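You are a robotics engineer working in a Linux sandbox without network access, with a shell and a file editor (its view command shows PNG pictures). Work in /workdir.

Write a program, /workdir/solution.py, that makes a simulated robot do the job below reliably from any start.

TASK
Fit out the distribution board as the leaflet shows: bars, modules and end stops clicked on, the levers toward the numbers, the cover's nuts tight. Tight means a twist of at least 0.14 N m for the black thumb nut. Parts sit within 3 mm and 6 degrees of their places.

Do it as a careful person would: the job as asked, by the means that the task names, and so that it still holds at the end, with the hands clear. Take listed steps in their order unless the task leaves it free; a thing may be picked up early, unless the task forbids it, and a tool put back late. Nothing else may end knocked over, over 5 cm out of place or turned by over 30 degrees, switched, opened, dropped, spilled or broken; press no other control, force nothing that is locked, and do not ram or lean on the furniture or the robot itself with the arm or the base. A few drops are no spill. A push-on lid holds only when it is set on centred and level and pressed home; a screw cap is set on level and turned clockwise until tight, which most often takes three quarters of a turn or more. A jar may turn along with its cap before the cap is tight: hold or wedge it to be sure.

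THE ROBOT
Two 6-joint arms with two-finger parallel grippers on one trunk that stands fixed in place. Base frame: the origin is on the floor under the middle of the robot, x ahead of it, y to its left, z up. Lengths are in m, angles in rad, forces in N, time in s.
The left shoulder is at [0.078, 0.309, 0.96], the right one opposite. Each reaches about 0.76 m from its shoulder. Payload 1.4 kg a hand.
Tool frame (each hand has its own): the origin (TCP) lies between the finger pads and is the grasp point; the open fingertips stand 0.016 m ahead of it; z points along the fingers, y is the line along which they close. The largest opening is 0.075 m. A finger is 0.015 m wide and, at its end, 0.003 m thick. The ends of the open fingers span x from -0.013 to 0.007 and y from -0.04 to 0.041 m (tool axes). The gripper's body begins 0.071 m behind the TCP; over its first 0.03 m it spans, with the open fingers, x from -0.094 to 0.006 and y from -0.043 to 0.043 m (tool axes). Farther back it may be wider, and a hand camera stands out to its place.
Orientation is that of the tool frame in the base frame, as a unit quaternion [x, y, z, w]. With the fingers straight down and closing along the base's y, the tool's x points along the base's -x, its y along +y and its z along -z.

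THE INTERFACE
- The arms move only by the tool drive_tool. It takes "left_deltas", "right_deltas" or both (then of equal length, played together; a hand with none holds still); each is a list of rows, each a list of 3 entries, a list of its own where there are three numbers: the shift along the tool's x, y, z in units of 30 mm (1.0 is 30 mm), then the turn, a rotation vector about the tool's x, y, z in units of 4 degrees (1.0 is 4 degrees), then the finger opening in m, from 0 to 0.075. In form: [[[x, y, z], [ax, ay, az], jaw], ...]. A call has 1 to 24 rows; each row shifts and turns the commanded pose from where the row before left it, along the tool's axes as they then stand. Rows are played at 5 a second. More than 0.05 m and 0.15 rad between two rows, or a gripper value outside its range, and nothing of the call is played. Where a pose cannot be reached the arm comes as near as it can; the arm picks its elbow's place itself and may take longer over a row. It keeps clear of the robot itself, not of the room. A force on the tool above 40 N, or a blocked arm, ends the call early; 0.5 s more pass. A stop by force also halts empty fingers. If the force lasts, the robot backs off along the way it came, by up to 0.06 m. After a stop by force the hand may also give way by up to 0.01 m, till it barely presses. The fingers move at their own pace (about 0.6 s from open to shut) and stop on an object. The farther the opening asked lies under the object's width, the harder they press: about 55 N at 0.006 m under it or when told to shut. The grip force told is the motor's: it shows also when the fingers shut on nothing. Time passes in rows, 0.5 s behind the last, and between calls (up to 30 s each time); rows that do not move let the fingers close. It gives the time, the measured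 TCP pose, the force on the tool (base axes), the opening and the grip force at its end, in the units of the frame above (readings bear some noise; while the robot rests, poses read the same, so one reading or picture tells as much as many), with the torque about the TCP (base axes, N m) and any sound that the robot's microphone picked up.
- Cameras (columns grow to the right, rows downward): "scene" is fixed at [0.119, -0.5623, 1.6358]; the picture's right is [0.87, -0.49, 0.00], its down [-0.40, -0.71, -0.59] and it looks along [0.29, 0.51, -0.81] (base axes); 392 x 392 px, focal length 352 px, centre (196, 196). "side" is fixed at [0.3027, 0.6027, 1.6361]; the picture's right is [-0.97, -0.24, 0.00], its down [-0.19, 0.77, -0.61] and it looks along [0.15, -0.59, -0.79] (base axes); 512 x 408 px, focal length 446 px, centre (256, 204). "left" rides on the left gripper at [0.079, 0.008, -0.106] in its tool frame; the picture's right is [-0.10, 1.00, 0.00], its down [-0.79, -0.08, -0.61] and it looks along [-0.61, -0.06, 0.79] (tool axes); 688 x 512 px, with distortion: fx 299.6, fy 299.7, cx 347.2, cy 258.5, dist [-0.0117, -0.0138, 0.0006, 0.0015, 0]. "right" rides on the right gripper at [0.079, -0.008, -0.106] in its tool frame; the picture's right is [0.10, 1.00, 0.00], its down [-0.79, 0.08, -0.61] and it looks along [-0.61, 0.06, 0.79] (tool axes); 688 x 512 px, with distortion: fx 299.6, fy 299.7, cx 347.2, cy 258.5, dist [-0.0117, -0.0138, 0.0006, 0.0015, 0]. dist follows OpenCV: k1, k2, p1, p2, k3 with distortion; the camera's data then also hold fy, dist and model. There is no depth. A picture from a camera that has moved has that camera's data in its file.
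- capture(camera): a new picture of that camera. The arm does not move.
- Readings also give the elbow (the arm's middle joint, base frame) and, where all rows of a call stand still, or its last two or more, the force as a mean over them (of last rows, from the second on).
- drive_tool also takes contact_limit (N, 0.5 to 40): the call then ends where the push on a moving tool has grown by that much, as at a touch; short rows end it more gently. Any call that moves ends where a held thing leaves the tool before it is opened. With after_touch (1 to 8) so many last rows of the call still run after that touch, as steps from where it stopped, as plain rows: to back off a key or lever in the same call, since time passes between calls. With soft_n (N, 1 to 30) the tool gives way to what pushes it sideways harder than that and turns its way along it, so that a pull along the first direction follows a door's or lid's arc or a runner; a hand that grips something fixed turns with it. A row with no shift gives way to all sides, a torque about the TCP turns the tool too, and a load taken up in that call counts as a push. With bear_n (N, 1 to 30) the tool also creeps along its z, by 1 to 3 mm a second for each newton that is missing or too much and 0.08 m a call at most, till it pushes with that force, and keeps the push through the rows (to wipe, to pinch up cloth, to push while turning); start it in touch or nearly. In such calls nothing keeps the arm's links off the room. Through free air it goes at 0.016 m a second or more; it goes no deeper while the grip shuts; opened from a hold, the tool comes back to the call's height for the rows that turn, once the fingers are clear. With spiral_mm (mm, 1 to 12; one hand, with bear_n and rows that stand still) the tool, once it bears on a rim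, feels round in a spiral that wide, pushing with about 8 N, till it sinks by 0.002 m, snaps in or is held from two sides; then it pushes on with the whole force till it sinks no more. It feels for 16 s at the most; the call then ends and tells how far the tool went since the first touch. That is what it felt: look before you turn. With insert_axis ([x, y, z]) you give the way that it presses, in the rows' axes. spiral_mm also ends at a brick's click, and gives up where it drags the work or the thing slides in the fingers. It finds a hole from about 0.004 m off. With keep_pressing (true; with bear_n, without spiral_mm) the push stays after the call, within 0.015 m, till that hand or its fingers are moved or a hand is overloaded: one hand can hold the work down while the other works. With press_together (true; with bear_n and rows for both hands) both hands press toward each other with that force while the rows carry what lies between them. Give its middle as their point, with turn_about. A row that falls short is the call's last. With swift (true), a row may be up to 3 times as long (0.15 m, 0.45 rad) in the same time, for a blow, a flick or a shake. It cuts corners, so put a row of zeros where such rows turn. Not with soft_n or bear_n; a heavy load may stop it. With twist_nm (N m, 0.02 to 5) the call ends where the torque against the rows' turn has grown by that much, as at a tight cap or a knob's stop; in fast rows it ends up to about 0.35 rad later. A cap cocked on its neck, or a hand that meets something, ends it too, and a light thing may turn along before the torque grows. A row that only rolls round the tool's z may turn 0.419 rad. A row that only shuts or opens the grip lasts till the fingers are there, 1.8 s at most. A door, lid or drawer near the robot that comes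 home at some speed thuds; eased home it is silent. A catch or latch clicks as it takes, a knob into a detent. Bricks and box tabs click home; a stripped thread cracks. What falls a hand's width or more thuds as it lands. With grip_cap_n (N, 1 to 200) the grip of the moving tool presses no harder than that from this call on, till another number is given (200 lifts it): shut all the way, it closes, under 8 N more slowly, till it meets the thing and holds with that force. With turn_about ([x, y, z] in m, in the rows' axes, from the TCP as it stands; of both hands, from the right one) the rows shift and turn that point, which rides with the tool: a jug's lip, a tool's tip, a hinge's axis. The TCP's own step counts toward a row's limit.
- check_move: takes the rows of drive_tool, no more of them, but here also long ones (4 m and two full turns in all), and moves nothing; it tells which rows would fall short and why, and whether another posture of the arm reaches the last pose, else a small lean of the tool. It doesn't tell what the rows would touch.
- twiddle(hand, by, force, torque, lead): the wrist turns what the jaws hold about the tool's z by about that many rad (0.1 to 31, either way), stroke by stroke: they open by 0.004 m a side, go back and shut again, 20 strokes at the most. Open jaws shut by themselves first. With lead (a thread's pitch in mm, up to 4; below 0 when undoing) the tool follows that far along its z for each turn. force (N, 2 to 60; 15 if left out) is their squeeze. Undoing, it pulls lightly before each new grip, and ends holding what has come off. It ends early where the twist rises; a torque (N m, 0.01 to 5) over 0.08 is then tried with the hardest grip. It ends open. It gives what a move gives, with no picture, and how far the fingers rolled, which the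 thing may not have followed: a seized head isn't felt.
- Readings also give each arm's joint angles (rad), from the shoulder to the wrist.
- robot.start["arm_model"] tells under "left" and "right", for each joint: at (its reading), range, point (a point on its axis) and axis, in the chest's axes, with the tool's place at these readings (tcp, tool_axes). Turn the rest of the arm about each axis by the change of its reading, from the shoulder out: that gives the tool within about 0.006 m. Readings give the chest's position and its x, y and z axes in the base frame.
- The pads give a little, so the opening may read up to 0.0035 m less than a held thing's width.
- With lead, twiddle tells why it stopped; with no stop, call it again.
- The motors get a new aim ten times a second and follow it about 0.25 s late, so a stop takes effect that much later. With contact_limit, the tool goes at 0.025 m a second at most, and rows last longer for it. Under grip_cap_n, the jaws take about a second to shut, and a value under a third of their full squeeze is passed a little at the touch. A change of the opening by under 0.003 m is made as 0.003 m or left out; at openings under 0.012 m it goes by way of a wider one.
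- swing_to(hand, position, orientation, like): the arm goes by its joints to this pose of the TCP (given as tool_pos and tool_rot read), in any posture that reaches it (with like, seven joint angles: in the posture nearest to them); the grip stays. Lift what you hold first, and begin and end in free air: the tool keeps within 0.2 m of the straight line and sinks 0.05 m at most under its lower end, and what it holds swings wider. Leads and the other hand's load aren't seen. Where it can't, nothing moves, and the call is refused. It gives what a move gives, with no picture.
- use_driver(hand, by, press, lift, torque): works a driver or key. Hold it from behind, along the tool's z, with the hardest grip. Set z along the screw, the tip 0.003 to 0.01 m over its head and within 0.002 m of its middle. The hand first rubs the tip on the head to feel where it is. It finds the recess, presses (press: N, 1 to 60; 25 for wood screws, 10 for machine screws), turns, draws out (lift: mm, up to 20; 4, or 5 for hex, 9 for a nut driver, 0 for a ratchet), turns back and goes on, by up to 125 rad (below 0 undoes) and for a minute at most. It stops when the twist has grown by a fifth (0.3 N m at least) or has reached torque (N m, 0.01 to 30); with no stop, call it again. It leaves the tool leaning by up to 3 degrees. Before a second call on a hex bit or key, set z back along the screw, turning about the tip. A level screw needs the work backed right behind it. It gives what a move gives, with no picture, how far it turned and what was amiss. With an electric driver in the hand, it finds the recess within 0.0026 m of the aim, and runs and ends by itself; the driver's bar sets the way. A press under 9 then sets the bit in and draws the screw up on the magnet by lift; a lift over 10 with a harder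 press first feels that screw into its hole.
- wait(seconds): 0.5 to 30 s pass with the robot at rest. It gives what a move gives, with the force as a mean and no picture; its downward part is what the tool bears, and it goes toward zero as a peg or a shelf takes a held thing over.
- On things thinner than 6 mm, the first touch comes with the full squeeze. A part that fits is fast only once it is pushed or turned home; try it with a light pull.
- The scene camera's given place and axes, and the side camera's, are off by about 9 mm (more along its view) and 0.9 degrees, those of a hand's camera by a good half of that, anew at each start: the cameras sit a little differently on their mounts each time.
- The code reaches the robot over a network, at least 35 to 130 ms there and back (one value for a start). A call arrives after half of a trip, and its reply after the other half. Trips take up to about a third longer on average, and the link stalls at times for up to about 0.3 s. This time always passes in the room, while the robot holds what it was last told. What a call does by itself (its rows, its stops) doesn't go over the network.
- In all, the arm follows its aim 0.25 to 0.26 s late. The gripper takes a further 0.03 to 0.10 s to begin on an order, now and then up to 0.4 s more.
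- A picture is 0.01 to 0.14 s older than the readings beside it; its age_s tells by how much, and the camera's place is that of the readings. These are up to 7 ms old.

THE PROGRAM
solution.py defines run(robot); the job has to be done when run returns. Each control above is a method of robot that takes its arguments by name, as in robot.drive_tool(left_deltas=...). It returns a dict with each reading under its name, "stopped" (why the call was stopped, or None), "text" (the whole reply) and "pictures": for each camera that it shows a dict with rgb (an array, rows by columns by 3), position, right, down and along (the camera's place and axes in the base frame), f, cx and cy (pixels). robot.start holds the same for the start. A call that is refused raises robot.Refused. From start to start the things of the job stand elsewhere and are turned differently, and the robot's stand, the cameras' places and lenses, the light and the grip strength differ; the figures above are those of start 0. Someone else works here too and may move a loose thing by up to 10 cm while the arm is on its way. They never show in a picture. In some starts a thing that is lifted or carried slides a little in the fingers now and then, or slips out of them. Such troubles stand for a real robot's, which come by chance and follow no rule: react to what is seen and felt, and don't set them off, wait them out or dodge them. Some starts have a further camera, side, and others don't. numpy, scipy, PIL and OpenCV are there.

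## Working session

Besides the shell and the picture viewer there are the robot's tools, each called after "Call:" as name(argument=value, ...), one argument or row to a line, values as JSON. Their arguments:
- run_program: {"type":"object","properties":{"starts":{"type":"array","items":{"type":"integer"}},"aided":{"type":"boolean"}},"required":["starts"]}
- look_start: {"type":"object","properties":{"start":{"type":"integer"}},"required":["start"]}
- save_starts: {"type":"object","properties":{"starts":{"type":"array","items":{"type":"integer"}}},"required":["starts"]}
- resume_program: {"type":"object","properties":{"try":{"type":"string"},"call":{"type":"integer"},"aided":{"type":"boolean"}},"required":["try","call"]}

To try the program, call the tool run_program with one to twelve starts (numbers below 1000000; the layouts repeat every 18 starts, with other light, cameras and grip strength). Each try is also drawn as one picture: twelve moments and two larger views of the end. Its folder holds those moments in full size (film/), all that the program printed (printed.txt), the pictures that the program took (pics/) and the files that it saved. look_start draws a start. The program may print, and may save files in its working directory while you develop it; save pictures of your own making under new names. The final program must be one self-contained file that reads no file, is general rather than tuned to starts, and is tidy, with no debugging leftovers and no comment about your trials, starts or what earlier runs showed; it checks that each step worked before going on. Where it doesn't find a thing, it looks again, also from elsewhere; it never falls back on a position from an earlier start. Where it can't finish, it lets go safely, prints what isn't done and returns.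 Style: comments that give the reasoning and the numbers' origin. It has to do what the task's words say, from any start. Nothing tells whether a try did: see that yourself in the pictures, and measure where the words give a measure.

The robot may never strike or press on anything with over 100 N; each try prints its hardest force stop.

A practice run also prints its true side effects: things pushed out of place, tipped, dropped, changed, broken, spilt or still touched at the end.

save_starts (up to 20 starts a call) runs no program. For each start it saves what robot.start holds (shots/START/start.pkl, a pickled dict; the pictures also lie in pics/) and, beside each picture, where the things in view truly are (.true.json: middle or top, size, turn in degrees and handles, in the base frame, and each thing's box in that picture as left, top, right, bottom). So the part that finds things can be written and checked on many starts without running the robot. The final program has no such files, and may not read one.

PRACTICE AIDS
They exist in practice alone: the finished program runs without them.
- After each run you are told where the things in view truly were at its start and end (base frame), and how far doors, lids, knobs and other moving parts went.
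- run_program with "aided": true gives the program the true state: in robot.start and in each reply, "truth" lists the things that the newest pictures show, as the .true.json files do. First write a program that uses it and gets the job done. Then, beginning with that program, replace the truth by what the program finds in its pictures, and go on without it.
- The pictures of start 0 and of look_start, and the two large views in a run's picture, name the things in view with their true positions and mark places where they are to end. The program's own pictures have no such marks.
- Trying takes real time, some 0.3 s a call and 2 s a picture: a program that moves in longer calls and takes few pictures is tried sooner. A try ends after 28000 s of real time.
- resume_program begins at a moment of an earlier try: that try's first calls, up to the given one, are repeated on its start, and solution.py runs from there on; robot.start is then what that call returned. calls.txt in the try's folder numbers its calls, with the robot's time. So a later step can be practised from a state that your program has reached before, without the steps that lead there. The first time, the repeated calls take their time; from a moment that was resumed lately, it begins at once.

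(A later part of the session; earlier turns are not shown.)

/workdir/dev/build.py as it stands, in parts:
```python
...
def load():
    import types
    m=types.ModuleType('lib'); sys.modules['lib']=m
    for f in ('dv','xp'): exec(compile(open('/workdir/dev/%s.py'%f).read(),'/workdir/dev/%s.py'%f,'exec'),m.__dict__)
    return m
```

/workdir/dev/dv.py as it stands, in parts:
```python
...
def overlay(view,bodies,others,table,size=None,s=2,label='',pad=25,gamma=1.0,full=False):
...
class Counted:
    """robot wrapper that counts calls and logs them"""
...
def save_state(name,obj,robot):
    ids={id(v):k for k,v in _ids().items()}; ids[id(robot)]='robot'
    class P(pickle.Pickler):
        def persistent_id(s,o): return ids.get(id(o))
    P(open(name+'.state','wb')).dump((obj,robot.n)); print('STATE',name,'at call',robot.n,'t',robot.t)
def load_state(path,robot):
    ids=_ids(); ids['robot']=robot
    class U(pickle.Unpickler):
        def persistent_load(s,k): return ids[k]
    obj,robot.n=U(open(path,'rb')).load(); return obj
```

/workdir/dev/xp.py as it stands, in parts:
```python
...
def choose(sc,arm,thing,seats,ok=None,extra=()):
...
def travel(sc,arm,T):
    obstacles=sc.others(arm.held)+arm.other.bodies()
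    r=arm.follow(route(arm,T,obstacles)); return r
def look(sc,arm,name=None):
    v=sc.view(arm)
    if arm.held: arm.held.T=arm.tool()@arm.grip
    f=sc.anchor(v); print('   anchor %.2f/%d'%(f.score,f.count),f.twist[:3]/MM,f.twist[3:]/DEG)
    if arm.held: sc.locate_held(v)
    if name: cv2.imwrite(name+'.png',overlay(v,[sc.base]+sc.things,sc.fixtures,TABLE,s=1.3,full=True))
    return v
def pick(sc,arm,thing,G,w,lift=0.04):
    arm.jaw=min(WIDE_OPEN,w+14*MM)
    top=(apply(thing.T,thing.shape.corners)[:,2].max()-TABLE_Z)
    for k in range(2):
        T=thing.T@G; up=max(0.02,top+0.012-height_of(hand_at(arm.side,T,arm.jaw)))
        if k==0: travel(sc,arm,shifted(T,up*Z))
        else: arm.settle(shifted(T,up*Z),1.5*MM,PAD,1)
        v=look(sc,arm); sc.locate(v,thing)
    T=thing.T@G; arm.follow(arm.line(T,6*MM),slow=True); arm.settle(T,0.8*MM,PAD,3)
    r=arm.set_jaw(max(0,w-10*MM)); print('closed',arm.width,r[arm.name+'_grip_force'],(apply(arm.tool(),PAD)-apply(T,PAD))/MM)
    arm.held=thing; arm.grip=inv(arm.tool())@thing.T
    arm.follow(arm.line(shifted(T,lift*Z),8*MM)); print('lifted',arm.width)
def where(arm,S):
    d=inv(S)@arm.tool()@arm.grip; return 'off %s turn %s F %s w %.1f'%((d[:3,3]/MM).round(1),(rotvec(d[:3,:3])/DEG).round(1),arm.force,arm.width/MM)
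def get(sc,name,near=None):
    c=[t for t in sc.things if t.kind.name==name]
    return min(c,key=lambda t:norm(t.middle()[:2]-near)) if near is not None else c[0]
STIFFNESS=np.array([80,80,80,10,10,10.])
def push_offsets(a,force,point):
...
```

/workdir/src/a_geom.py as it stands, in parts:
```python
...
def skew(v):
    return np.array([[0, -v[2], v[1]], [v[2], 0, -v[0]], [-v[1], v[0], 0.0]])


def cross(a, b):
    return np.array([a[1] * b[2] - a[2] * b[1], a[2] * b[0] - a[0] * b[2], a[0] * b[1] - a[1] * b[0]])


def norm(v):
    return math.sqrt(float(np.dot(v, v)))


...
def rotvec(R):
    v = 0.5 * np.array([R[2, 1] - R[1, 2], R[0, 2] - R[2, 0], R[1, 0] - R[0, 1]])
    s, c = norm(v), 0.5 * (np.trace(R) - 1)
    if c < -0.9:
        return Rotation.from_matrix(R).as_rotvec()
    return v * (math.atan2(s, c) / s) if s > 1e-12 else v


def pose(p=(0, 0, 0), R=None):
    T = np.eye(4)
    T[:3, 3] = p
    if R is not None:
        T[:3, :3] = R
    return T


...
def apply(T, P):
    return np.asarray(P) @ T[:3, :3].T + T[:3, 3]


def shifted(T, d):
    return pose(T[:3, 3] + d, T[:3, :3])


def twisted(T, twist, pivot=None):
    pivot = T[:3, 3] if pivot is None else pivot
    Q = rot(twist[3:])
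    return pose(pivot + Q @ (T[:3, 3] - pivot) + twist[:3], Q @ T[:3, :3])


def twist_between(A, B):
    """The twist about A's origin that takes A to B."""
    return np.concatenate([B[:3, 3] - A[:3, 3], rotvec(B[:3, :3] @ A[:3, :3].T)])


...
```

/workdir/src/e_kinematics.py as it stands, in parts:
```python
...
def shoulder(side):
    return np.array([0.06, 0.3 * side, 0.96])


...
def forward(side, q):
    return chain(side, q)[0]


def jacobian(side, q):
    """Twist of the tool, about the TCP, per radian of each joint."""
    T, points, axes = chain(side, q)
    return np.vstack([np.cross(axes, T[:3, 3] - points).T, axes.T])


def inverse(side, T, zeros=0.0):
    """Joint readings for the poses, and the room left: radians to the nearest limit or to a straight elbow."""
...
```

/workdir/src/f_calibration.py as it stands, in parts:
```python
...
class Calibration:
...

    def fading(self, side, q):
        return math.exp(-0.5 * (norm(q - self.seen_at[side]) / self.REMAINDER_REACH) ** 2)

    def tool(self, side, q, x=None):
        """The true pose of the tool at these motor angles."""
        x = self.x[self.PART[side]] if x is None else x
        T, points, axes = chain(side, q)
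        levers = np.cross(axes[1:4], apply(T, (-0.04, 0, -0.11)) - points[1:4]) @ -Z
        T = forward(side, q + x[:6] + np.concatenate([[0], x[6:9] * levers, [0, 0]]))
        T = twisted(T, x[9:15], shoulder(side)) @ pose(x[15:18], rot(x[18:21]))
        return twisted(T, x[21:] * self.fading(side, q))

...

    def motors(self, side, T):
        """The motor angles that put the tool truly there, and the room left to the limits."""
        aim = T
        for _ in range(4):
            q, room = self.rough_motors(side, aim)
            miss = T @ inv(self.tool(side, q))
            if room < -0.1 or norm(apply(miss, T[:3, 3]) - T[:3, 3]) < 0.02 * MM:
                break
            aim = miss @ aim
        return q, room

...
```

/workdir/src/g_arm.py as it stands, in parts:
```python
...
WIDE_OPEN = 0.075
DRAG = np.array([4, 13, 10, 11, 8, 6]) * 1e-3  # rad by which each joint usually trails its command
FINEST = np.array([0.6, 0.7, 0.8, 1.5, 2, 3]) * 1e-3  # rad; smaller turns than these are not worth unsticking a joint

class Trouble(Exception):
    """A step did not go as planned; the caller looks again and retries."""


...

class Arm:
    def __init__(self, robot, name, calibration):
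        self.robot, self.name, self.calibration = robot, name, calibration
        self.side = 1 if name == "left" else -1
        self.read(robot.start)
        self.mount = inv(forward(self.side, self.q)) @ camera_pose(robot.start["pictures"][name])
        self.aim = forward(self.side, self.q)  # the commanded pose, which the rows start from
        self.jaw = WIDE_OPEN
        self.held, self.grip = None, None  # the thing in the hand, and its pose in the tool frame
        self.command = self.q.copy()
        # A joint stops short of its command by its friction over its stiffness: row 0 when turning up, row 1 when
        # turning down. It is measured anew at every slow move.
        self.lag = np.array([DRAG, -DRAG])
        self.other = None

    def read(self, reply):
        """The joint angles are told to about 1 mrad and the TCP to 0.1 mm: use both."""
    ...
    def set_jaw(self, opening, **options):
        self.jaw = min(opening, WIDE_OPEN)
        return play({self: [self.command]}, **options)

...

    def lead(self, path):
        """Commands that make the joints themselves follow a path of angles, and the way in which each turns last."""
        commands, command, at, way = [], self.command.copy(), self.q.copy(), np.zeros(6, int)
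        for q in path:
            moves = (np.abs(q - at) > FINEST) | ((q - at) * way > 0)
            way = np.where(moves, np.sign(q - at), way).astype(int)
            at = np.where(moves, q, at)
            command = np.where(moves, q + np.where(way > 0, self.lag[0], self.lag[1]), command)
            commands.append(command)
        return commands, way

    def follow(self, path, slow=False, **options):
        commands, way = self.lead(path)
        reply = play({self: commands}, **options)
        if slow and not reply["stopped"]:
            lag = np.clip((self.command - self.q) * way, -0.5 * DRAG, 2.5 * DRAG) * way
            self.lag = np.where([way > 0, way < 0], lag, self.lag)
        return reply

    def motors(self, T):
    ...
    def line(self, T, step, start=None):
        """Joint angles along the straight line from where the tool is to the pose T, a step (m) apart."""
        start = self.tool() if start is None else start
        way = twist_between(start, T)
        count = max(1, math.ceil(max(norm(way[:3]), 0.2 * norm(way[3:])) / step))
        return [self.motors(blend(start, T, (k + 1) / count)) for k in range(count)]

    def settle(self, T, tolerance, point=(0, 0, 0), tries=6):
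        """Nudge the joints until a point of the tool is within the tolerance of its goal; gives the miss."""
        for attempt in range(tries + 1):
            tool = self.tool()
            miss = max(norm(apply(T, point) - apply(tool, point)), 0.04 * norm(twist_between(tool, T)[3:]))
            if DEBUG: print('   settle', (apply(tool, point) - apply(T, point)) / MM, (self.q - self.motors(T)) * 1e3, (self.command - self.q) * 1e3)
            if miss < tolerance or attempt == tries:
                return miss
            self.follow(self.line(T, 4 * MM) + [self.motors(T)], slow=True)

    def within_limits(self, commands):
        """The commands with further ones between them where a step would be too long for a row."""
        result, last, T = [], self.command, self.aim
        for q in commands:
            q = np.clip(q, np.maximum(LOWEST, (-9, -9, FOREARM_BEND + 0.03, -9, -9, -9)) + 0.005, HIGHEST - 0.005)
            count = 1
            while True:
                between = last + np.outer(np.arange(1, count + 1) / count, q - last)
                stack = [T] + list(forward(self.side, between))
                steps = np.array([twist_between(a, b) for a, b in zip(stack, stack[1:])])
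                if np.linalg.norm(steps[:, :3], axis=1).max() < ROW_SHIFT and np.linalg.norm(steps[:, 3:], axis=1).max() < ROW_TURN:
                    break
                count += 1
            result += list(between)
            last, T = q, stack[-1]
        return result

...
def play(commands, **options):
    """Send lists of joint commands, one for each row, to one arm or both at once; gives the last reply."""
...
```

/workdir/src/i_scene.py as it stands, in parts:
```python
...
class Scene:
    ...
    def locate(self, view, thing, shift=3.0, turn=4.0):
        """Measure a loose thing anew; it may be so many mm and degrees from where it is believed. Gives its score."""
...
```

```bash
cd /workdir && python3 - <<'EOF'
import sys; sys.path.insert(0,'/workdir/dev'); import build; lib=build.load(); globals().update({k:v for k,v in vars(lib).items() if not k.startswith('__')})
np.set_printoptions(precision=1,suppress=True,linewidth=170)
d=pickle.load(open('/workdir/runs/021_start0/data.pkl','rb'))
for side in (1,-1):
  last=None
  for s,old,c,q in [x for x in d if x[0]==side][27:63]:
    if last is not None: print(len(c),'dcmd',(c[-1]-last)[1:4]*1e3,'moved',(q-old)[1:4]*1e3,'lag',(c[-1]-q)[1:4]*1e3,'dcart',twist_between(forward(s,last),forward(s,c[-1]))[[0,2,4]]*1e3)
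    last=c[-1]
  print(jacobian(side,q)[[0,2,4]][:,1:4]*1e3)
EOF
```

```text
4 dcmd [ -18.9  134.3 -145. ] moved [ -14.7  124.9 -124.9] lag [-20.9  15.8 -11.2] dcart [  6.7 -23.6 -31.2]
1 dcmd [ -0.3 -36.8  23.7] moved [  0.  -20.7  14.5] lag [-21.2  -0.4  -2. ] dcart [  2.   10.4 -11.8]
1 dcmd [ -3.4  55.8 -42.2] moved [ -7.   42.4 -38.1] lag [-17.7  12.9  -6.2] dcart [ -2.2 -13.1   9.8]
1 dcmd [ 26.2 -37.1  23.6] moved [ 3.2 -3.5  5.2] lag [  5.3 -20.7  12.2] dcart [ 1.4 -3.2 12.2]
1 dcmd [-20.8  -4.1  -0.2] moved [ -2.6 -14.5   6.6] lag [-12.8 -10.3   5.4] dcart [  2.2  11.8 -24.8]
1 dcmd [ 16.7  57.3 -41.8] moved [ -1.6  41.8 -30.7] lag [ 5.5  5.3 -5.7] dcart [ -4.6 -23.8  31.6]
1 dcmd [  5.5 -38.9  24.7] moved [  2.1 -26.8  12.8] lag [ 8.8 -6.8  6.3] dcart [ 2.8  7.8 -7.6]
1 dcmd [ -7.2  57.5 -40.6] moved [ -2.2  54.4 -33.2] lag [ 3.8 -3.8 -1.1] dcart [ -3.7 -11.8   8.8]
2 dcmd [ -74.7 -101.8  145.2] moved [-47.6 -97.8 138.4] lag [-23.4  -7.8   5.7] dcart [ -6.3  61.  -32.7]
4 dcmd [  -9.1  159.7 -138. ] moved [ -15.   141.4 -118.4] lag [-17.5  10.5 -13.9] dcart [ -3.  -37.   14.6]
1 dcmd [ 24.4 -38.7  31.1] moved [  3.5 -19.1  15.1] lag [ 3.5 -9.1  2.1] dcart [ 0.8 -2.  15.6]
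1 dcmd [-20.1  53.8 -45. ] moved [ -3.8  37.3 -33.9] lag [-12.9   7.5  -9. ] dcart [ -1.2  -4.  -11.7]
1 dcmd [ 21.5 -39.1  23. ] moved [  1.6 -14.6   6.7] lag [  7.  -17.    7.3] dcart [ 2.6 -0.1  5.4]
1 dcmd [ -4.1  22.4 -37.8] moved [  0.5  -0.2 -13. ] lag [  2.5   5.7 -17.5] dcart [  3.7  -2.7 -18.4]
1 dcmd [ 0.1 34.3  8.2] moved [-0.6 24.1 -6.3] lag [ 3.1 16.  -3. ] dcart [-10.1 -10.8  41.6]
1 dcmd [  3.8 -49.8 -11.7] moved [  1.5 -37.8  -2.3] lag [  5.5   3.9 -12.4] dcart [ 13.9  13.9 -55.8]
1 dcmd [ -2.6  52.9 -15.2] moved [ -0.5  61.2 -24. ] lag [ 3.4 -4.4 -3.5] dcart [ -9.  -14.2  33.6]
2 dcmd [ 139.1 -428.1  287.5] moved [ 141.2 -451.8  286.3] lag [ 1.2 19.3 -2.3] dcart [18.2 44.3 -1. ]
4 dcmd [ -63.4  197.2 -156.1] moved [ -49.1  222.7 -161.7] lag [-13.1  -6.2   3.3] dcart [  0.4 -18.9 -23.1]
1 dcmd [ 35.  -36.1  20.5] moved [  5.4 -27.5  12.8] lag [ 16.5 -14.8  11. ] dcart [ 0.9 -8.1 19.5]
1 dcmd [-18.1  60.5 -36. ] moved [ -4.1  42.3 -26. ] lag [2.5 3.4 1. ] dcart [-3.5 -7.1  6.1]
1 dcmd [  9.7 -35.8  21. ] moved [  3.  -12.9  10.3] lag [  9.1 -19.5  11.7] dcart [ 2.1  4.7 -5.2]
1 dcmd [-16.5  53.4 -37. ] moved [ -2.8  31.3 -23.7] lag [-4.6  2.6 -1.6] dcart [-1.9 -5.8  0.4]
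1 dcmd [ 15.1 -36.4  21.4] moved [ 1.  -8.2  5.4] lag [  9.5 -25.6  14.5] dcart [1.7 2.1 0. ]
1 dcmd [ -4.8  36.9 -35.7] moved [ -2.6   8.9 -19.5] lag [ 7.3  2.5 -1.7] dcart [ 0.6 -6.8 -3.4]
1 dcmd [ 6.6 -5.7 21.4] moved [1.  0.6 7.1] lag [12.9 -3.9 12.6] dcart [-4.2 -2.8 21.7]
2 dcmd [ 147.5 -450.2  295.8] moved [ 208.  -545.6  368.3] lag [-47.6  91.6 -59.9] dcart [ 16.3  43.3 -21.7]
4 dcmd [-102.7  287.5 -200.2] moved [-114.4  363.9 -240. ] lag [-35.9  15.2 -20. ] dcart [ -0.3 -21.5 -14.5]
1 dcmd [ -8.1 -38.8  -7.6] moved [-10.9 -52.2  -6.3] lag [-33.2  28.5 -21.2] dcart [  9.4  16.8 -52.1]
1 dcmd [-5.  59.8 -8.6] moved [-27.2  79.7 -26.3] lag [-11.    8.6  -3.5] dcart [ -9.2 -15.4  44. ]
1 dcmd [ 37.3 -42.8  22.9] moved [ 18.7 -41.9  25.4] lag [ 7.7  7.7 -6.1] dcart [ 1.5 -7.9 16.6]
1 dcmd [-36.4  59.8 -45.9] moved [-16.8  65.5 -52. ] lag [-11.9   2.   -0. ] dcart [  0.2   3.4 -21.1]
1 dcmd [ 34.6 -42.4  22. ] moved [ 19.6 -54.9  32. ] lag [  3.2  14.5 -10. ] dcart [ 1.8 -6.6 13.4]
1 dcmd [-36.4  57.9 -44.1] moved [ -7.6  52.5 -39.6] lag [-25.7  19.8 -14.5] dcart [  0.5   4.  -22.9]
1 dcmd [-2.5 12.2 21.2] moved [-12.8  36.3  -0.5] lag [-15.4  -4.4   7.3] dcart [-7.4 -3.6 30.4]
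[[ -68.5 -216.4 -231.8]
 [-517.2 -300.2  -48.5]
 [ 983.7  983.7  983.7]]
4 dcmd [ -17.6  147.4 -127.7] moved [ -22.5  140.5 -109.3] lag [-13.1  -4.1  -3.7] dcart [  0.5 -30.1   2.4]
1 dcmd [18.  -6.6 -3.4] moved [ 2.5 -0.9 -1.6] lag [ 2.4 -9.7 -5.5] dcart [ 2.4 -5.   8.6]
1 dcmd [-10.6  18.8 -10.5] moved [ -3.4  10.1 -15.6] lag [-4.7 -1.  -0.4] dcart [-1.8 -0.8 -2.1]
1 dcmd [13.7  8.7 -1.5] moved [2.4 8.2 0.8] lag [ 6.5 -0.5 -2.7] dcart [-1.3 -7.1 19.4]
1 dcmd [ -9.6   9.  -12. ] moved [-0.7  5.1 -9. ] lag [-2.4  3.4 -5.7] dcart [  0.8   1.2 -12.1]
1 dcmd [  0.4  11.2 -10.2] moved [ 0.4  5.4 -5.6] lag [ -2.4   9.3 -10.3] dcart [-0.1 -2.9  1.8]
1 dcmd [ -2.7  13.1 -11.8] moved [-0.2  5.4 -6.5] lag [ -5.   17.  -15.6] dcart [-0.1 -2.3 -1.7]
1 dcmd [ -0.6  15.  -12.8] moved [  0.5  20.4 -15.6] lag [ -6.1  11.5 -12.8] dcart [-0.5 -3.5  1.8]
2 dcmd [ -37.6 -130.6  161.5] moved [ -25.8 -106.6  136.2] lag [-18.  -12.6  12.5] dcart [-10.7  46.6  -8. ]
4 dcmd [ -15.2  139.9 -125.7] moved [ -18.5  128.1 -106.8] lag [-14.7  -0.8  -6.4] dcart [  0.4 -29.5  -0.9]
1 dcmd [ -3.1 -10.7   0.6] moved [-2.5 -1.5 -2.9] lag [-15.3 -10.1  -2.9] dcart [  2.1   3.7 -12.6]
1 dcmd [ 5.  28.  -9.7] moved [ -0.6  15.5 -10.7] lag [-9.6  2.3 -2. ] dcart [-3.9 -8.6 22.9]
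1 dcmd [  0.6 -10.1  -6.2] moved [ 0.9 -1.8  0.7] lag [-9.9 -6.  -9. ] dcart [  3.8   2.1 -15.8]
1 dcmd [ -4.1  20.9 -11.8] moved [ -1.6  11.5 -15. ] lag [-12.4   3.4  -5.8] dcart [-2.  -3.7  5.1]
1 dcmd [ 4.3  6.8 -7.4] moved [ 0.9  8.7 -8. ] lag [-9.   1.5 -5.2] dcart [ 0.2 -3.2  3.6]
1 dcmd [-3.4  6.4 -7.4] moved [ 0.5 -0.6 -0.2] lag [-12.8   8.5 -12.3] dcart [ 0.2 -0.4 -4. ]
1 dcmd [ -1.8  11.9 -12.3] moved [ -0.   10.8 -11.5] lag [-14.5   9.6 -13.2] dcart [ 0.2 -2.4 -2.5]
2 dcmd [ 121.4 -314.8  220.8] moved [  95.5 -292.7  194.4] lag [ 11.4 -12.5  13.3] dcart [15.7 33.5 28.2]
4 dcmd [ -51.8  150.5 -130.6] moved [ -24.4  137.2 -111. ] lag [-16.    0.8  -6.4] dcart [ -0.  -18.1 -31.9]
1 dcmd [10.4 -2.9 -2.1] moved [ 2.3  0.3 -5.7] lag [-7.9 -2.4 -2.8] dcart [ 1.2 -3.2  5.2]
1 dcmd [-10.7  16.4  -8.1] moved [-2.5 15.5 -9.4] lag [-16.1  -1.5  -1.5] dcart [-1.7 -0.1 -2.1]
1 dcmd [ 5.   3.5 -6.2] moved [-0.6  7.5 -9.2] lag [-10.5  -5.5   1.5] dcart [ 0.8 -2.8  1.9]
1 dcmd [-0.7  7.4 -3.9] moved [ 1.5  5.2 -3.4] lag [-12.7  -3.3   1.1] dcart [-0.8 -1.5  3.3]
1 dcmd [-7.1  8.9 -9.3] moved [-1.4  1.8 -4.4] lag [-18.5   3.8  -3.9] dcart [ 0.3  0.4 -7.8]
1 dcmd [  1.   13.2 -11.1] moved [ -1.8  23.  -15. ] lag [-15.7  -6.1   0. ] dcart [-0.3 -3.6  3.2]
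1 dcmd [ 4.1 -3.7 -6.7] moved [ 0.6 -1.4 -1.3] lag [-12.2  -8.3  -5.4] dcart [ 2.4 -0.7 -6.4]
2 dcmd [ 100.8 -289.3  222.5] moved [  72.  -280.6  203. ] lag [ 16.5 -17.   14.1] dcart [ 9.6 33.1 28.1]
4 dcmd [ -55.4  159.6 -135.6] moved [ -19.2  131.3 -111.4] lag [-19.7  11.2 -10.1] dcart [  0.2 -18.1 -29.6]
1 dcmd [ -2.   14.5 -10.7] moved [ -2.   16.8 -10.3] lag [-19.6   8.9 -10.4] dcart [-0.1 -2.9  0.2]
1 dcmd [ -1.6  11.9 -10.1] moved [ -5.4  23.9 -16.4] lag [-15.8  -3.   -4.1] dcart [-0.2 -2.4  0.2]
1 dcmd [30.5  7.  -7.3] moved [  3.5  14.6 -10.4] lag [ 11.1 -10.6  -1.1] dcart [  0.4 -13.3  30.2]
1 dcmd [-32.4 -11.2  -6.7] moved [-2.2 -8.8 -4. ] lag [-19.1 -13.   -3.7] dcart [  3.8  14.9 -50.1]
1 dcmd [ 4.6 31.2 -8.1] moved [-2.  14.4 -5.6] lag [-12.5   3.8  -6.2] dcart [-4.7 -9.3 27.8]
1 dcmd [ 9.5  9.2 -9. ] moved [  0.5  18.6 -14.8] lag [-3.5 -5.5 -0.5] dcart [ 0.1 -5.9  9.5]
1 dcmd [-9.7 -4.3 -6.8] moved [-0.5 -0.3 -7.6] lag [-12.7  -9.6   0.4] dcart [  2.7   4.6 -21.1]
[[  -5.6 -227.5 -243.5]
 [-378.  -235.9   15.8]
 [ 997.2  997.2  997.2]]
```

```bash
cd /workdir && python3 - <<'EOF'
import sys; sys.path.insert(0,'/workdir/dev'); import build; lib=build.load(); globals().update({k:v for k,v in vars(lib).items() if not k.startswith('__')})
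np.set_printoptions(precision=2,suppress=True,linewidth=170)
d=pickle.load(open('/workdir/runs/018_start0/data.pkl','rb'))
for k,side in enumerate((1,-1)):
  for tag,dz in (('z30 down',-0.03),('z30 up  ',0)):
    qc=inverse(side,pose((0.38,0.3*side,0.92+dz),DOWN))[0]
    Q=(qc-np.array([x[2][k] for x in d if x[0]==tag]))*1e3
    print(side,tag,'q',qc,'mean lag',Q.mean(0),'sd',Q.std(0)); print(np.corrcoef(Q.T)[1:4,1:4].ravel())
    if side==1: print(Q[:,1:4].T.round(0))
EOF
```

```text
1 z30 down q [-0.    0.4   1.71  1.04  1.57  0.  ] mean lag [ 2.78 11.48 10.89 -8.47  9.34  0.29] sd [3.67 3.68 6.96 4.74 0.95 3.29]
[ 1.   -0.63  0.18 -0.63  1.   -0.74  0.18 -0.74  1.  ]
[[  9.   9.   5.   5.   6.   8.  14.  13.  14.  16.  13.  12.  11.  12.  11.  11.  11.  12.  16.  20.]
 [  8.   3.  21.  20.  23.  13.  11.  10.  -5.   7.  21.  10.  10.  12.  18.  13.   7.   9.   4.   3.]
 [ -6.  -3. -10. -10. -14. -10. -11. -12.  -1. -10. -20. -12.  -5. -12. -13.  -4.  -1.  -4.  -9.  -4.]]
1 z30 up   q [-0.    0.37  1.62  1.15  1.57  0.  ] mean lag [  2.3  -13.49 -12.33   4.57   9.28   0.21] sd [3.47 3.74 7.11 4.1  0.91 3.16]
[ 1.   -0.6   0.06 -0.6   1.   -0.7   0.06 -0.7   1.  ]
[[-16. -17. -20. -21. -17. -13. -14. -12. -11. -10. -13. -13. -14. -14. -15. -14. -14. -10.  -5.  -7.]
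 [-13.  -9.  -6.   0. -10. -17.  -4. -19. -18.  -6.  -9.  -6. -15.  -7.  -2. -21. -19. -24. -22. -18.]
 [  7.  10.   7.   3.   1.   3.  -0.   9.   5.   0.   2.   1.   8.  -2.  -2.  11.   8.  10.   4.   7.]]
-1 z30 down q [ 0.    0.4   1.71  1.04  1.57 -0.  ] mean lag [ 0.01 11.99  3.57 -3.85  6.21  1.62] sd [1.6  1.12 5.95 5.65 0.63 0.66]
[ 1.   -0.19 -0.01 -0.19  1.   -0.9  -0.01 -0.9   1.  ]
-1 z30 up   q [ 0.    0.37  1.62  1.15  1.57 -0.  ] mean lag [  0.32 -12.84 -15.49  12.16   6.34   1.57] sd [1.29 1.37 6.79 4.04 1.02 0.63]
[ 1.   -0.57  0.34 -0.57  1.   -0.78  0.34 -0.78  1.  ]
```

```bash
cd /workdir && cat > tmp/servo.py <<'EOF'
class Lag:
    def __init__(s):
        s.x=np.r_[np.zeros(6),np.array([3.5,14,7,7,7,5])*1e-3,np.zeros(3)]
        s.P=np.diag(np.r_[np.array([1.5,5,5,4,2,2])*1e-3,0.3*s.x[6:12],[1.3*MM]*3]**2)
    def H(s,side,q,way):
        J=jacobian(side,q); return np.hstack([np.eye(6),np.diag(way),np.linalg.solve(J.T@J+1e-4*np.eye(6),J.T)[:,:3]])
    def predict(s,side,q,way): return s.H(side,q,way)@s.x
    def update(s,side,old,q,command,rows):
        keep=0.9**(rows+1); s.x[12:]*=keep; s.P[12:]*=keep; s.P[:,12:]*=keep
        s.P+=np.diag(np.r_[(np.array([1,5,5,4,2,1])*1e-3)**2*(0.01+np.abs(q-old).max()),np.zeros(6),[(1-keep**2)*(1.3*MM)**2]*3])
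        lag=command-q; off=lag-s.predict(side,q,np.zeros(6)); way=np.sign(off)
        use=((q-old)*way>2.5e-3)|(np.abs(off)>s.x[6:12])
        H=s.H(side,q,way)[use]
        K=s.P@H.T@np.linalg.inv(H@s.P@H.T+np.eye(use.sum())*2e-3**2)
        s.x+=K@(lag[use]-H@s.x); s.P-=K@H@s.P
EOF
cat dev/head.txt tmp/servo.py > solution.py && cat >> solution.py <<'EOF'
@logged
def run(robot):
    robot=Counted(robot); sc=load_state('/workdir/runs/013_start0/survey.state',robot); L,R=sc.arms
    q0={L:np.array([0.2,0.92,1.0,0.85,1.15,-0.8]),R:np.array([-0.1,0.55,1.35,1.15,1.7,0.5])}
    play({a:[q0[a]]*2 for a in (L,R)}); T0={a:forward(a.side,q0[a]) for a in (L,R)}; print(T0)
    rng=np.random.default_rng(0); data=[]; foot=np.array([0,0,0.05])
    for a in (L,R): a.L=Lag()
    def step(goals,dz=None,soft=2e-3,rows=1,pen=0,gain=1):
        cmds={}; old={}
        for a in (L,R):
            T=forward(a.side,a.q); old[a]=a.q.copy(); p=apply(T,foot)
            if dz is None: dq=inverse(a.side,goals[a])[0]-a.q
            else:
                want=np.r_[apply(goals[a],foot)-p,twist_between(T,goals[a])[3:]]*gain; want[2]=-dz*MM
                J=jacobian(a.side,a.q); J[:3]-=skew(p-T[:3,3])@J[3:]
                W=np.array([1,1,0.3,.05,.05,.05]); J=J*W[:,None]
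                dq=np.linalg.solve(J.T@J+np.diag(np.array([0,pen,0,0,pen*.3,0])**2),J.T@(want*W))
            cmds[a]=[a.q+dq*(k+1)/rows+a.L.predict(a.side,a.q+dq,np.clip(dq/soft,-1,1)) for k in range(rows)]
        play(cmds); errs=[]
        for a in (L,R):
            a.L.update(a.side,old[a],a.q,a.command,rows); T=forward(a.side,a.q)
            e=(apply(T,foot)-apply(goals[a],foot))/MM
            if dz: e[2]=(apply(T,foot)-apply(forward(a.side,old[a]),foot))[2]/MM+dz
            errs.append(np.r_[e,norm(twist_between(T,goals[a])[3:])/DEG])
        return errs
    for soft,pen,dz,gain in ((2e-3,0,2,1),(2e-3,0.15,2,1),(4e-3,0.15,2,0.7),(4e-3,0.15,3.5,0.7),(2e-3,0.15,0,1)):
        E=[]
        for rep in range(3):
            d=rng.normal(size=3)*0.01*(1,1,0)
            step({a:shifted(T0[a],d+0.035*Z) for a in (L,R)},rows=2)
            E.append([step({a:shifted(T0[a],d+0.018*Z) for a in (L,R)},rows=4)])
            E[-1]+=[step({a:shifted(T0[a],d) for a in (L,R)},dz or 1e-6,soft,1,pen,gain) for k in range(7)]
        E=np.array(E); print(soft,pen,dz,gain,'rms',np.sqrt((E[:,2:]**2).mean((0,1))).round(2).tolist(),'first',np.sqrt((E[:,0]**2).mean(0)).round(2).tolist()); print('   ',L.L.x*1e3,'\n   ',R.L.x*1e3)
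EOF
```

```text
(no output)
```

Call:
resume_program(
  try="013_start0",
  call=27,
)

```text
start 0: the program ran to its end; ended at 187 s after 136 calls; force stops 0; side effects: none; picture: runs/022_start0/film.png
truly, at the start (base frame, m): black cable entry middle [0.532, 0.367, 0.751], turned 145.0 degrees; black cable entry middle [0.541, -0.219, 0.751], turned 108.0 degrees; copper busbar middle [0.313, 0.073, 0.743], turned 101.0 degrees; board cover middle [0.676, -0.035, 0.771], turned -90.0 degrees; wide red main switch middle [0.365, 0.316, 0.758], turned -139.0 degrees; wide black leakage breaker middle [0.715, -0.26, 0.758], turned -85.0 degrees; yellow band breaker middle [0.575, 0.161, 0.778], turned -102.0 degrees; blue band breaker middle [0.343, 0.208, 0.778], turned -68.0 degrees; blue band breaker middle [0.594, -0.281, 0.778], turned -103.0 degrees; red band breaker middle [0.461, -0.242, 0.778], turned -87.0 degrees; green band breaker middle [0.472, 0.216, 0.778], turned -72.0 degrees; red band breaker middle [0.443, 0.141, 0.778], turned -90.0 degrees; green band breaker middle [0.424, -0.332, 0.778], turned -103.0 degrees; plain blank module middle [0.581, -0.366, 0.749], turned 35.0 degrees; grey end stop middle [0.691, 0.212, 0.745], turned -42.0 degrees; black thumb nut middle [0.381, 0.091, 0.747], turned 96.0 degrees
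truly, at the end (base frame, m): black cable entry middle [0.532, 0.367, 0.751], turned 145.0 degrees; black cable entry middle [0.541, -0.219, 0.751], turned 108.0 degrees; copper busbar middle [0.313, 0.073, 0.743], turned 101.0 degrees; board cover middle [0.676, -0.035, 0.771], turned -90.0 degrees; wide red main switch middle [0.365, 0.316, 0.758], turned -139.0 degrees; wide black leakage breaker middle [0.715, -0.26, 0.758], turned -85.0 degrees; yellow band breaker middle [0.575, 0.161, 0.778], turned -102.0 degrees; blue band breaker middle [0.343, 0.208, 0.778], turned -68.0 degrees; blue band breaker middle [0.594, -0.281, 0.778], turned -103.0 degrees; red band breaker middle [0.461, -0.242, 0.778], turned -87.0 degrees; green band breaker middle [0.472, 0.216, 0.778], turned -72.0 degrees; red band breaker middle [0.443, 0.141, 0.778], turned -90.0 degrees; green band breaker middle [0.424, -0.332, 0.778], turned -103.0 degrees; plain blank module middle [0.581, -0.366, 0.749], turned 35.0 degrees; grey end stop middle [0.691, 0.212, 0.745], turned -42.0 degrees; black thumb nut middle [0.381, 0.091, 0.747], turned 96.0 degrees
```

```bash
cd /workdir && cat runs/022_start0/log.txt
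```

```text
{<lib.Arm object at 0x7f13b7141be0>: array([[-0.402,  0.883,  0.244,  0.58 ],
       [ 0.75 ,  0.47 , -0.466,  0.155],
       [-0.526, -0.005, -0.85 ,  0.859],
       [ 0.   ,  0.   ,  0.   ,  1.   ]]), <lib.Arm object at 0x7f13b6ee02d0>: array([[-0.816,  0.572,  0.077,  0.451],
       [ 0.56 ,  0.817, -0.137, -0.34 ],
       [-0.142, -0.069, -0.988,  0.918],
       [ 0.   ,  0.   ,  0.   ,  1.   ]])}
0.002 0 2 1 rms [[1.49, 0.82, 1.93, 0.31], [0.86, 0.67, 1.48, 0.19]] first [[2.34, 0.56, 3.12, 0.34], [0.86, 0.94, 0.77, 0.33]]
    [-0.474 -4.378 -4.897  2.616 -2.648 -0.362  2.235 17.174  9.732  8.096  7.664  4.34   0.367 -0.179  0.458] 
    [-0.624 -6.069 -0.845  0.211  0.722  0.674  2.294 14.342  8.042  9.392  6.188  5.924 -0.301 -0.105  0.984]
0.002 0.15 2 1 rms [[0.85, 0.56, 1.3, 0.28], [0.56, 0.58, 1.1, 0.25]] first [[0.52, 0.99, 2.47, 0.15], [1.58, 0.92, 1.91, 0.33]]
    [-0.319 -3.855 -1.322  1.346 -6.773  0.711  2.031 17.309 10.607  9.239  7.73   4.414 -0.576  0.12  -0.66 ] 
    [-1.011 -6.642 -0.167 -1.07   0.677  2.044  2.351 14.496  8.304  9.744  6.236  5.39  -0.652  0.308 -1.033]
0.004 0.15 2 0.7 rms [[1.45, 1.05, 2.14, 0.37], [0.6, 0.66, 0.96, 0.27]] first [[0.44, 0.95, 2.85, 0.33], [1.01, 1.41, 1.2, 0.34]]
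    [-1.032 -1.867 -2.881  0.257 -1.336  0.754  2.119 17.273 11.503  9.203  7.78   4.295  0.214  0.032  0.414] 
    [-0.716 -8.258  1.517 -3.771  0.32   1.215  2.23  14.795  8.263  9.879  6.548  5.551 -0.33   0.045 -0.908]
0.004 0.15 3.5 0.7 rms [[1.11, 0.56, 1.45, 0.46], [1.03, 0.41, 1.52, 0.25]] first [[1.04, 0.32, 2.76, 0.21], [0.18, 1.25, 0.9, 0.18]]
    [-0.439 -5.614  0.571 -2.789 -1.267 -0.447  2.137 17.289 11.761  9.652  7.789  4.311 -0.798 -0.101 -1.087] 
    [-1.494 -2.611  2.678 -4.924  0.957  1.102  2.317 14.679  8.324 10.507  6.599  5.641 -0.007 -0.021 -0.114]
0.002 0.15 0 1 rms [[1.18, 0.63, 1.5, 0.32], [0.62, 0.31, 0.25, 0.2]] first [[0.58, 1.3, 1.16, 0.19], [1.65, 0.68, 1.82, 0.39]]
    [ 0.154 -6.225  2.944  0.361  1.523 -0.579  2.26  17.29  11.773  9.45   7.87   4.209 -0.246  0.261 -0.044] 
    [-1.635 -6.789  1.009 -3.925  0.16  -0.147  2.505 14.78   8.226 10.157  5.808  5.704 -0.077  0.084 -0.051]
wall 100 cpu 1
```

```bash
cd /workdir && python3 - <<'EOF'
s=open('src/g_arm.py').read()
a=s.index("DRAG = np"); b=s.index("class Trouble")
s=s[:a]+'''STIFFNESS = np.array([80.0, 80, 80, 10, 10, 10])  # N m/rad; fits the force readings against command minus angle


'''+s[b:]
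s=s.replace('''class Arm:
''','''class Lag:
    """How far the joints stop short of their commands, learnt at each move by a Kalman filter.

    The lag is a bias from the weight (6), friction against the way each joint turns (6), and a wander of the
    commanded point by about a millimetre that fades within some rows (3).
    """

    WANDER = 1.3 * MM

    def __init__(self, side):
        self.side = side
        self.x = np.array([0, -5, 0, 0, 0, 0, 2.5, 15.5, 9, 9, 7, 5, 0, 0, 0]) * 1e-3
        self.P = np.diag(np.concatenate([np.array([1.5, 5, 5, 4, 2, 2]) * 1e-3, 0.3 * self.x[6:12], [self.WANDER] * 3]) ** 2)

    def effects(self, q, way):
        J = jacobian(self.side, q)
        return np.hstack([np.eye(6), np.diag(way), np.linalg.solve(J.T @ J + 1e-4 * np.eye(6), J.T)[:, :3]])

    def command(self, q, step):
        """The command that ends a step at q. A joint that hardly turns is left in the middle of its friction."""
        return q + self.effects(q, np.clip(step / 2e-3, -1, 1)) @ self.x

    def fade(self, rows, travel):
        keep = 0.9 ** (rows + 1)
        self.x[12:] *= keep
        self.P[12:] *= keep
        self.P[:, 12:] *= keep
        self.P[12:, 12:] += np.eye(3) * (1 - keep ** 2) * self.WANDER ** 2
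        self.P[:6, :6] += np.diag(np.array([1, 25, 25, 16, 4, 1]) * 1e-6 * (0.01 + min(travel, 1.0)))

    def learn(self, q, command, step, last_step):
        """Only joints that turned, or that stick beyond their friction, tell anything; a brisk stop tells less."""
        off = command - self.command(q, np.zeros(6))
        use = (step * np.sign(off) > 2.5e-3) | (np.abs(off) > self.x[6:12])
        H = self.effects(q, np.sign(off))[use]
        S = H @ self.P @ H.T + np.diag(2e-3 ** 2 + (0.15 * last_step[use]) ** 2)
        miss = (command - q)[use] - H @ self.x
        if miss @ np.linalg.solve(S, miss) < 60:  # else something was in the way
            gain = self.P @ H.T @ np.linalg.inv(S)
            self.x += gain @ miss
            self.P -= gain @ H @ self.P


class Arm:
''')
a=s.index("        # A joint stops short"); b=s.index("        self.other = None")
s=s[:a]+"        self.lag = Lag(self.side)\n"+s[b:]
a=s.index("    def lead("); b=s.index("    def motors(")
s=s[:a]+'''    def lead(self, path):
        """Commands that make the joints themselves follow a path of angles."""
        return [self.lag.command(q, q - before) for before, q in zip([self.q] + path, path)]

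    def follow(self, path, free=True, **options):
        """Go along a path. Only a move that ends in free air tells the lag."""
        before = self.q
        self.lag.fade(len(path) - 1, np.abs(path[-1] - before).max())
        reply = play({self: self.lead(path)}, **options)
        if free and not reply["stopped"]:
            self.lag.learn(self.q, self.command, self.q - before, path[-1] - ([before] + path)[-2])
        return reply

    def push(self, force, point):
        """How much farther to command each joint so that the tool, held up at a point, pushes with this force."""
        J = jacobian(self.side, self.q + self.calibration.zeros(self.side))
        return J.T @ np.concatenate([force, cross(point - self.tool()[:3, 3], force)]) / STIFFNESS

'''+s[b:]
a=s.index("    def settle("); b=s.index("    def within_limits(")
s=s[:a]+'''    def nudge(self, T, point, height=0.3):
        """Joint angles a small step nearer to T. The place of one point of the tool counts most, and the sticky
        second and fifth joints are spared where the others can do it with a slight tilt."""
        tool = self.tool()
        J = jacobian(self.side, self.q + self.calibration.zeros(self.side))
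        J[:3] -= skew(tool[:3, :3] @ point) @ J[3:]
        want = np.concatenate([apply(T, point) - apply(tool, point), twist_between(tool, T)[3:]])
        weight = np.array([1, 1, height, 0.05, 0.05, 0.05]) ** 2
        return self.q + np.linalg.solve(J.T * weight @ J + np.diag([0, 0.15, 0.02, 0, 0.045, 0]) ** 2, J.T * weight @ want)

    def settle(self, T, tolerance, point=PAD, tries=5, height=0.3):
        """Nudge until a point of the tool is within the tolerance of its goal; a miss in height counts only in part."""
        for attempt in range(tries + 1):
            tool = self.tool()
            miss = max(norm((apply(T, point) - apply(tool, point)) * (1, 1, height)), 0.04 * norm(twist_between(tool, T)[3:]))
            if DEBUG > 1: print('   settle', (apply(tool, point) - apply(T, point)) / MM, miss / MM)
            if miss < tolerance or attempt == tries:
                return miss
            self.follow(self.line(T, 5 * MM) if miss > 4 * MM else [self.nudge(T, point, height)])

'''+s[b:]
open('src/g_arm.py','w').write(s)
s=open('src/f_calibration.py').read()
s=s.replace('''    def fading(self''','''    def zeros(self, side):
        """The usual gap between the motors' readings and the true angles: zeros, and sag at a middling reach."""
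        x = self.x[self.PART[side]]
        return x[:6] + np.concatenate([[0], x[6:9] * (0.4, 0.25, 0.03), [0, 0]])

    def fading(self''')
s=s.replace('''        x = self.x[self.PART[side]]
        stand = twisted(np.eye(4), x[9:15], shoulder(side))
        return inverse(side, inv(stand) @ T, x[:6] + np.concatenate([[0], x[6:9] * (0.4, 0.25, 0.03), [0, 0]]))''','''        stand = twisted(np.eye(4), self.x[self.PART[side]][9:15], shoulder(side))
        return inverse(side, inv(stand) @ T, self.zeros(side))''')
open('src/f_calibration.py','w').write(s)

s=open('dev/xp.py').read()
s=s[:s.index("STIFFNESS=")]
s=s.replace("arm.follow(arm.line(T,6*MM),slow=True); arm.settle(T,0.8*MM,PAD,3)","arm.follow(arm.line(T,6*MM)); arm.settle(T,1.2*MM,PAD,3,1.0)")
s+='''
def load(path,robot):
    o=load_state(path,robot); sc=o[0] if isinstance(o,tuple) else o
    for a in sc.arms:
        if not isinstance(a.lag,Lag): a.lag=Lag(a.side)
    return o
def hover(sc,a,S,h,name=None,point=(0,0,0)):
    T=shifted(S,h*Z)@inv(a.grip); a.follow(a.line(T,5*MM)); a.settle(T,1.5*MM,apply(a.grip,point),2); look(sc,a,name)
    T=shifted(S,h*Z)@inv(a.grip); a.settle(T,0.6*MM,apply(a.grip,point),5); print('hover',where(a,S))
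def lower(a,S,depth=3*MM):
    a.follow(a.line(shifted(S,-depth*Z)@inv(a.grip),3*MM),free=False); print('lowered',where(a,S))
def press(a,S,newtons,point):
    q=a.q.copy(); off=a.push(-newtons*Z,point)
    r=play({a:[q+off*s for s in (0.2,0.4,0.6,0.8,1,1,1)]}); print('pressed',newtons,where(a,S),r.get(a.name+'_mean force'))
    heard=r.get('heard')
    r=play({a:[q+off*s for s in (0.6,0.3,0.1)]}); print('eased',where(a,S))
    return heard
def release(sc,a,S,name='after'):
    w=a.width+8*MM; a.set_jaw(w); t=a.held; t.T=S; a.held=None
    a.follow(a.line(shifted(a.tool(),0.035*Z),6*MM)); v=look(sc,a); t.flat=False; sc.locate(v,t); d=inv(S)@t.T; print('rests at',d[:3,3]/MM,rotvec(d[:3,:3])/DEG)
    if name: cv2.imwrite(name+'.png',overlay(v,[sc.base]+sc.things,sc.fixtures,TABLE,s=1.3,full=True))
'''
open('dev/xp.py','w').write(s)
EOF
cat dev/head.txt > solution.py && cat >> solution.py <<'EOF'
@logged
def run(robot):
    lib.DEBUG=1
    robot=Counted(robot); sc=load('/workdir/runs/013_start0/survey.state',robot); L,R=sc.arms; a=R
    t=get(sc,'cable entry',(.54,-.22)); S=sc.base.T@pose((-78*MM,-60*MM,3*MM))
    G,w,S=choose(sc,a,t,[S,S@HALF_TURN])
    pick(sc,a,t,G,w); look(sc,a,'lifted')
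    travel(sc,a,shifted(S,0.045*Z)@inv(a.grip)); look(sc,a)
    hover(sc,a,S,0.027,'hover'); save_state('hover',(sc,S),robot)
    for dx,dy in ((3,0),(0,3),(2,0),(0,2),(1,0),(0,1),(0,0)):
        S1=shifted(S,np.array([dx,dy,0])*MM); T=shifted(S1,0.026*Z)@inv(a.grip)
        a.follow(a.line(T,5*MM)); a.settle(T,0.5*MM,apply(a.grip,(0,0,0)),6); print(dx,dy,where(a,S))
        lower(a,shifted(S1,0.017*Z))
    lower(a,S); look(sc,a,'down')
    for n in (8,14,22):
        if press(a,S,n,S[:3,3]): break
    release(sc,a,S)
EOF
```

```text
(no output)
```

Call:
resume_program(
  try="013_start0",
  call=27,
)

```text
start 0: the program ran to its end; ended at 140 s after 72 calls; force stops 0; side effects: none; picture: runs/023_start0/film.png
truly, at the start (base frame, m): black cable entry middle [0.532, 0.367, 0.751], turned 145.0 degrees; black cable entry middle [0.541, -0.219, 0.751], turned 108.0 degrees; copper busbar middle [0.313, 0.073, 0.743], turned 101.0 degrees; board cover middle [0.676, -0.035, 0.771], turned -90.0 degrees; wide red main switch middle [0.365, 0.316, 0.758], turned -139.0 degrees; wide black leakage breaker middle [0.715, -0.26, 0.758], turned -85.0 degrees; yellow band breaker middle [0.575, 0.161, 0.778], turned -102.0 degrees; blue band breaker middle [0.343, 0.208, 0.778], turned -68.0 degrees; blue band breaker middle [0.594, -0.281, 0.778], turned -103.0 degrees; red band breaker middle [0.461, -0.242, 0.778], turned -87.0 degrees; green band breaker middle [0.472, 0.216, 0.778], turned -72.0 degrees; red band breaker middle [0.443, 0.141, 0.778], turned -90.0 degrees; green band breaker middle [0.424, -0.332, 0.778], turned -103.0 degrees; plain blank module middle [0.581, -0.366, 0.749], turned 35.0 degrees; grey end stop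 middle [0.691, 0.212, 0.745], turned -42.0 degrees; black thumb nut middle [0.381, 0.091, 0.747], turned 96.0 degrees
truly, at the end (base frame, m): black cable entry middle [0.532, 0.367, 0.751], turned 145.0 degrees; black cable entry middle [0.377, -0.111, 0.747], turned -69.0 degrees; copper busbar middle [0.313, 0.073, 0.743], turned 101.0 degrees; board cover middle [0.676, -0.035, 0.771], turned -90.0 degrees; wide red main switch middle [0.365, 0.316, 0.758], turned -139.0 degrees; wide black leakage breaker middle [0.715, -0.26, 0.758], turned -85.0 degrees; yellow band breaker middle [0.575, 0.161, 0.778], turned -102.0 degrees; blue band breaker middle [0.343, 0.208, 0.778], turned -68.0 degrees; blue band breaker middle [0.594, -0.281, 0.778], turned -103.0 degrees; red band breaker middle [0.461, -0.242, 0.778], turned -87.0 degrees; green band breaker middle [0.472, 0.216, 0.778], turned -72.0 degrees; red band breaker middle [0.443, 0.141, 0.778], turned -90.0 degrees; green band breaker middle [0.424, -0.332, 0.778], turned -103.0 degrees; plain blank module middle [0.581, -0.366, 0.749], turned 35.0 degrees; grey end stop middle [0.691, 0.212, 0.745], turned -42.0 degrees; black thumb nut middle [0.381, 0.091, 0.747], turned 96.0 degrees
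```

```bash
cd /workdir && cat runs/023_start0/log.txt; python3 -c "
import cv2,numpy as np
d='runs/023_start0/'
im=[cv2.resize(cv2.imread(d+n+'.png'),None,fx=.75,fy=.75,interpolation=cv2.INTER_AREA) for n in ('lifted','hover','down','after')]
cv2.imwrite('tmp/a.png',np.vstack([np.hstack(im[:2]),np.hstack(im[2:])]))"
```

```text
grasp 68 cost 0.02 gaps 0.0051489584147930145 0.004450000356882811 at [ 0.  0. 14.] z [ 0.003  0.174 -0.985] x [-0.018 -0.985 -0.174]
   anchor 0.73/241 [-0.333  0.978 -1.57 ] [-0.027 -0.26   0.158]
   locate cable entry edges 0.65/115 colours 0.75 shown 1.00 [ 0.615 -0.943 -0.057] [ 0.024 -0.005 -0.223]
   anchor 0.74/241 [-0.01   0.008  0.002] [-0.006 -0.017  0.019]
   locate cable entry edges 0.68/115 colours 0.76 shown 1.00 [ 0.068 -0.089 -0.041] [ 0.015 -0.002 -0.131]
closed 0.0132 50.0 [ 0.133 -0.336 -0.703]
lifted 0.0132
   anchor 0.60/230 [-0.073 -0.682  0.315] [-0.061  0.004 -0.006]
   held cable entry edges 0.89/77 colours 0.87 shown 0.94 [-3.142  0.376  5.31 ] [ 0.293 -1.188 -0.763] sd [0.168 0.41  0.433]
   anchor 0.81/450 [-2.755  2.641  0.638] [0.305 0.119 0.193]
   held cable entry edges 0.86/77 colours 0.91 shown 0.94 [-0.474 -0.235  0.762] [-0.767 -0.363  0.765] sd [0.069 0.381 0.444]
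   anchor 0.79/450 [0.215 0.274 0.838] [ 0.055 -0.048  0.03 ]
   held cable entry edges 0.87/77 colours 0.91 shown 0.94 [-0.038 -0.062 -0.076] [0.108 0.336 0.34 ] sd [0.07  0.379 0.441]
hover off [ 0.2 -0.3 27.1] turn [ 0.1 -0.2 -0.1] F [ 0.4 -0.8 -1.4] w 13.2
STATE hover at call 44 t 79.8
3 0 off [-4.1 -0.7 26.9] turn [-0.1  0.3  0.1] F [ 3.1  2.9 -0.3] w 13.2
lowered off [-0.2 -0.6  0.2] turn [-0.1  0.4  0.1] F [-0.3  0.1  3.2] w 13.2
0 3 off [-1.1 -4.1 27.9] turn [-0.4  0.8  0. ] F [-7.8 -5.1  0.5] w 13.2
lowered off [-1.2 -1.1 -0.2] turn [-0.1  0.4  0. ] F [-1.6 -0.9  2.2] w 13.2
2 0 off [-2.2  0.1 26.1] turn [ 0.1 -0.  -0. ] F [ 2.4  3.5 -1. ] w 13.2
lowered off [ 0.4  0.4 -0.6] turn [0.1 0.  0. ] F [1.  1.4 4. ] w 13.2
0 2 off [-2.1 -3.3 28.2] turn [-0.1  0.3 -0. ] F [ 1.1 -0.1  0.5] w 13.2
lowered off [ 0.1  0.  -1.3] turn [ 0. -0. -0.] F [1.1 0.3 2.6] w 13.2
1 0 off [-1.  -0.2 25.8] turn [ 0.2 -0.3  0. ] F [ 1.2  0.6 -2.4] w 13.2
lowered off [ 1.5 -0.7 -1. ] turn [ 0.2 -0.1  0.2] F [-1.7 -1.3  5.5] w 13.2
0 1 off [ 1.6 -1.  25.1] turn [ 0.3 -0.4  0.1] F [ 2.1  0.5 -0.7] w 13.2
lowered off [ 1.5  1.5 -1. ] turn [ 0.3 -0.3  0. ] F [-4.  -3.2  4.9] w 13.2
0 0 off [ 0.  -0.2 27.3] turn [ 0.3 -0.3 -0.1] F [-0.7 -1.1 -2.2] w 13.2
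lowered off [ 2.   1.5 -0.8] turn [ 0.3 -0.4 -0.1] F [0.  0.1 3.7] w 13.2
lowered off [ 2.6  0.5 14.9] turn [ 0.3 -0.4 -0. ] F [-4.5 -2.4 12. ] w 13.2
   anchor 0.54/450 [-0.341 -0.071 -1.021] [0.03  0.054 0.014]
   held cable entry edges 0.82/70 colours 0.91 shown 0.91 [ 0.332 -0.05  -0.316] [-0.232 -0.299  0.546] sd [0.075 0.413 0.469]
pressed 8 off [ 3.   0.1 16.6] turn [-0.  -0.7 -0.4] F [0.9 0.4 8.6] w 13.2 [0.06, -0.1, 8.51]
eased off [ 2.2  0.6 17.6] turn [ 0.1 -0.6 -0.6] F [-2.3 -2.1  1.1] w 13.2
pressed 14 off [ 3.   0.4 15.8] turn [-0.  -0.7 -0.4] F [ 2.5  1.3 13.6] w 13.2 [1.4, 1.1, 13.03]
eased off [ 2.   1.2 17.6] turn [-0.  -0.6 -0.6] F [-2.2 -2.   1.7] w 13.2
pressed 22 off [ 3.3  1.7 14.6] turn [ 0.1 -0.9 -0.6] F [ 0.1  1.4 19.2] w 13.2 [-0.82, 0.11, 19.53]
eased off [ 1.5  1.9 17.2] turn [ 0.1 -0.5 -0.7] F [0.2 0.3 4.4] w 13.2
   anchor 0.74/450 [ 0.486 -0.441  0.632] [-0.028 -0.121 -0.101]
   locate cable entry edges 0.21/92 colours 0.09 shown 0.90 [ 0.125  0.039 -0.805] [-0.343 -0.461 -1.067]
rests at [0. 0. 0.] [0. 0. 0.]
wall 75 cpu 2
```

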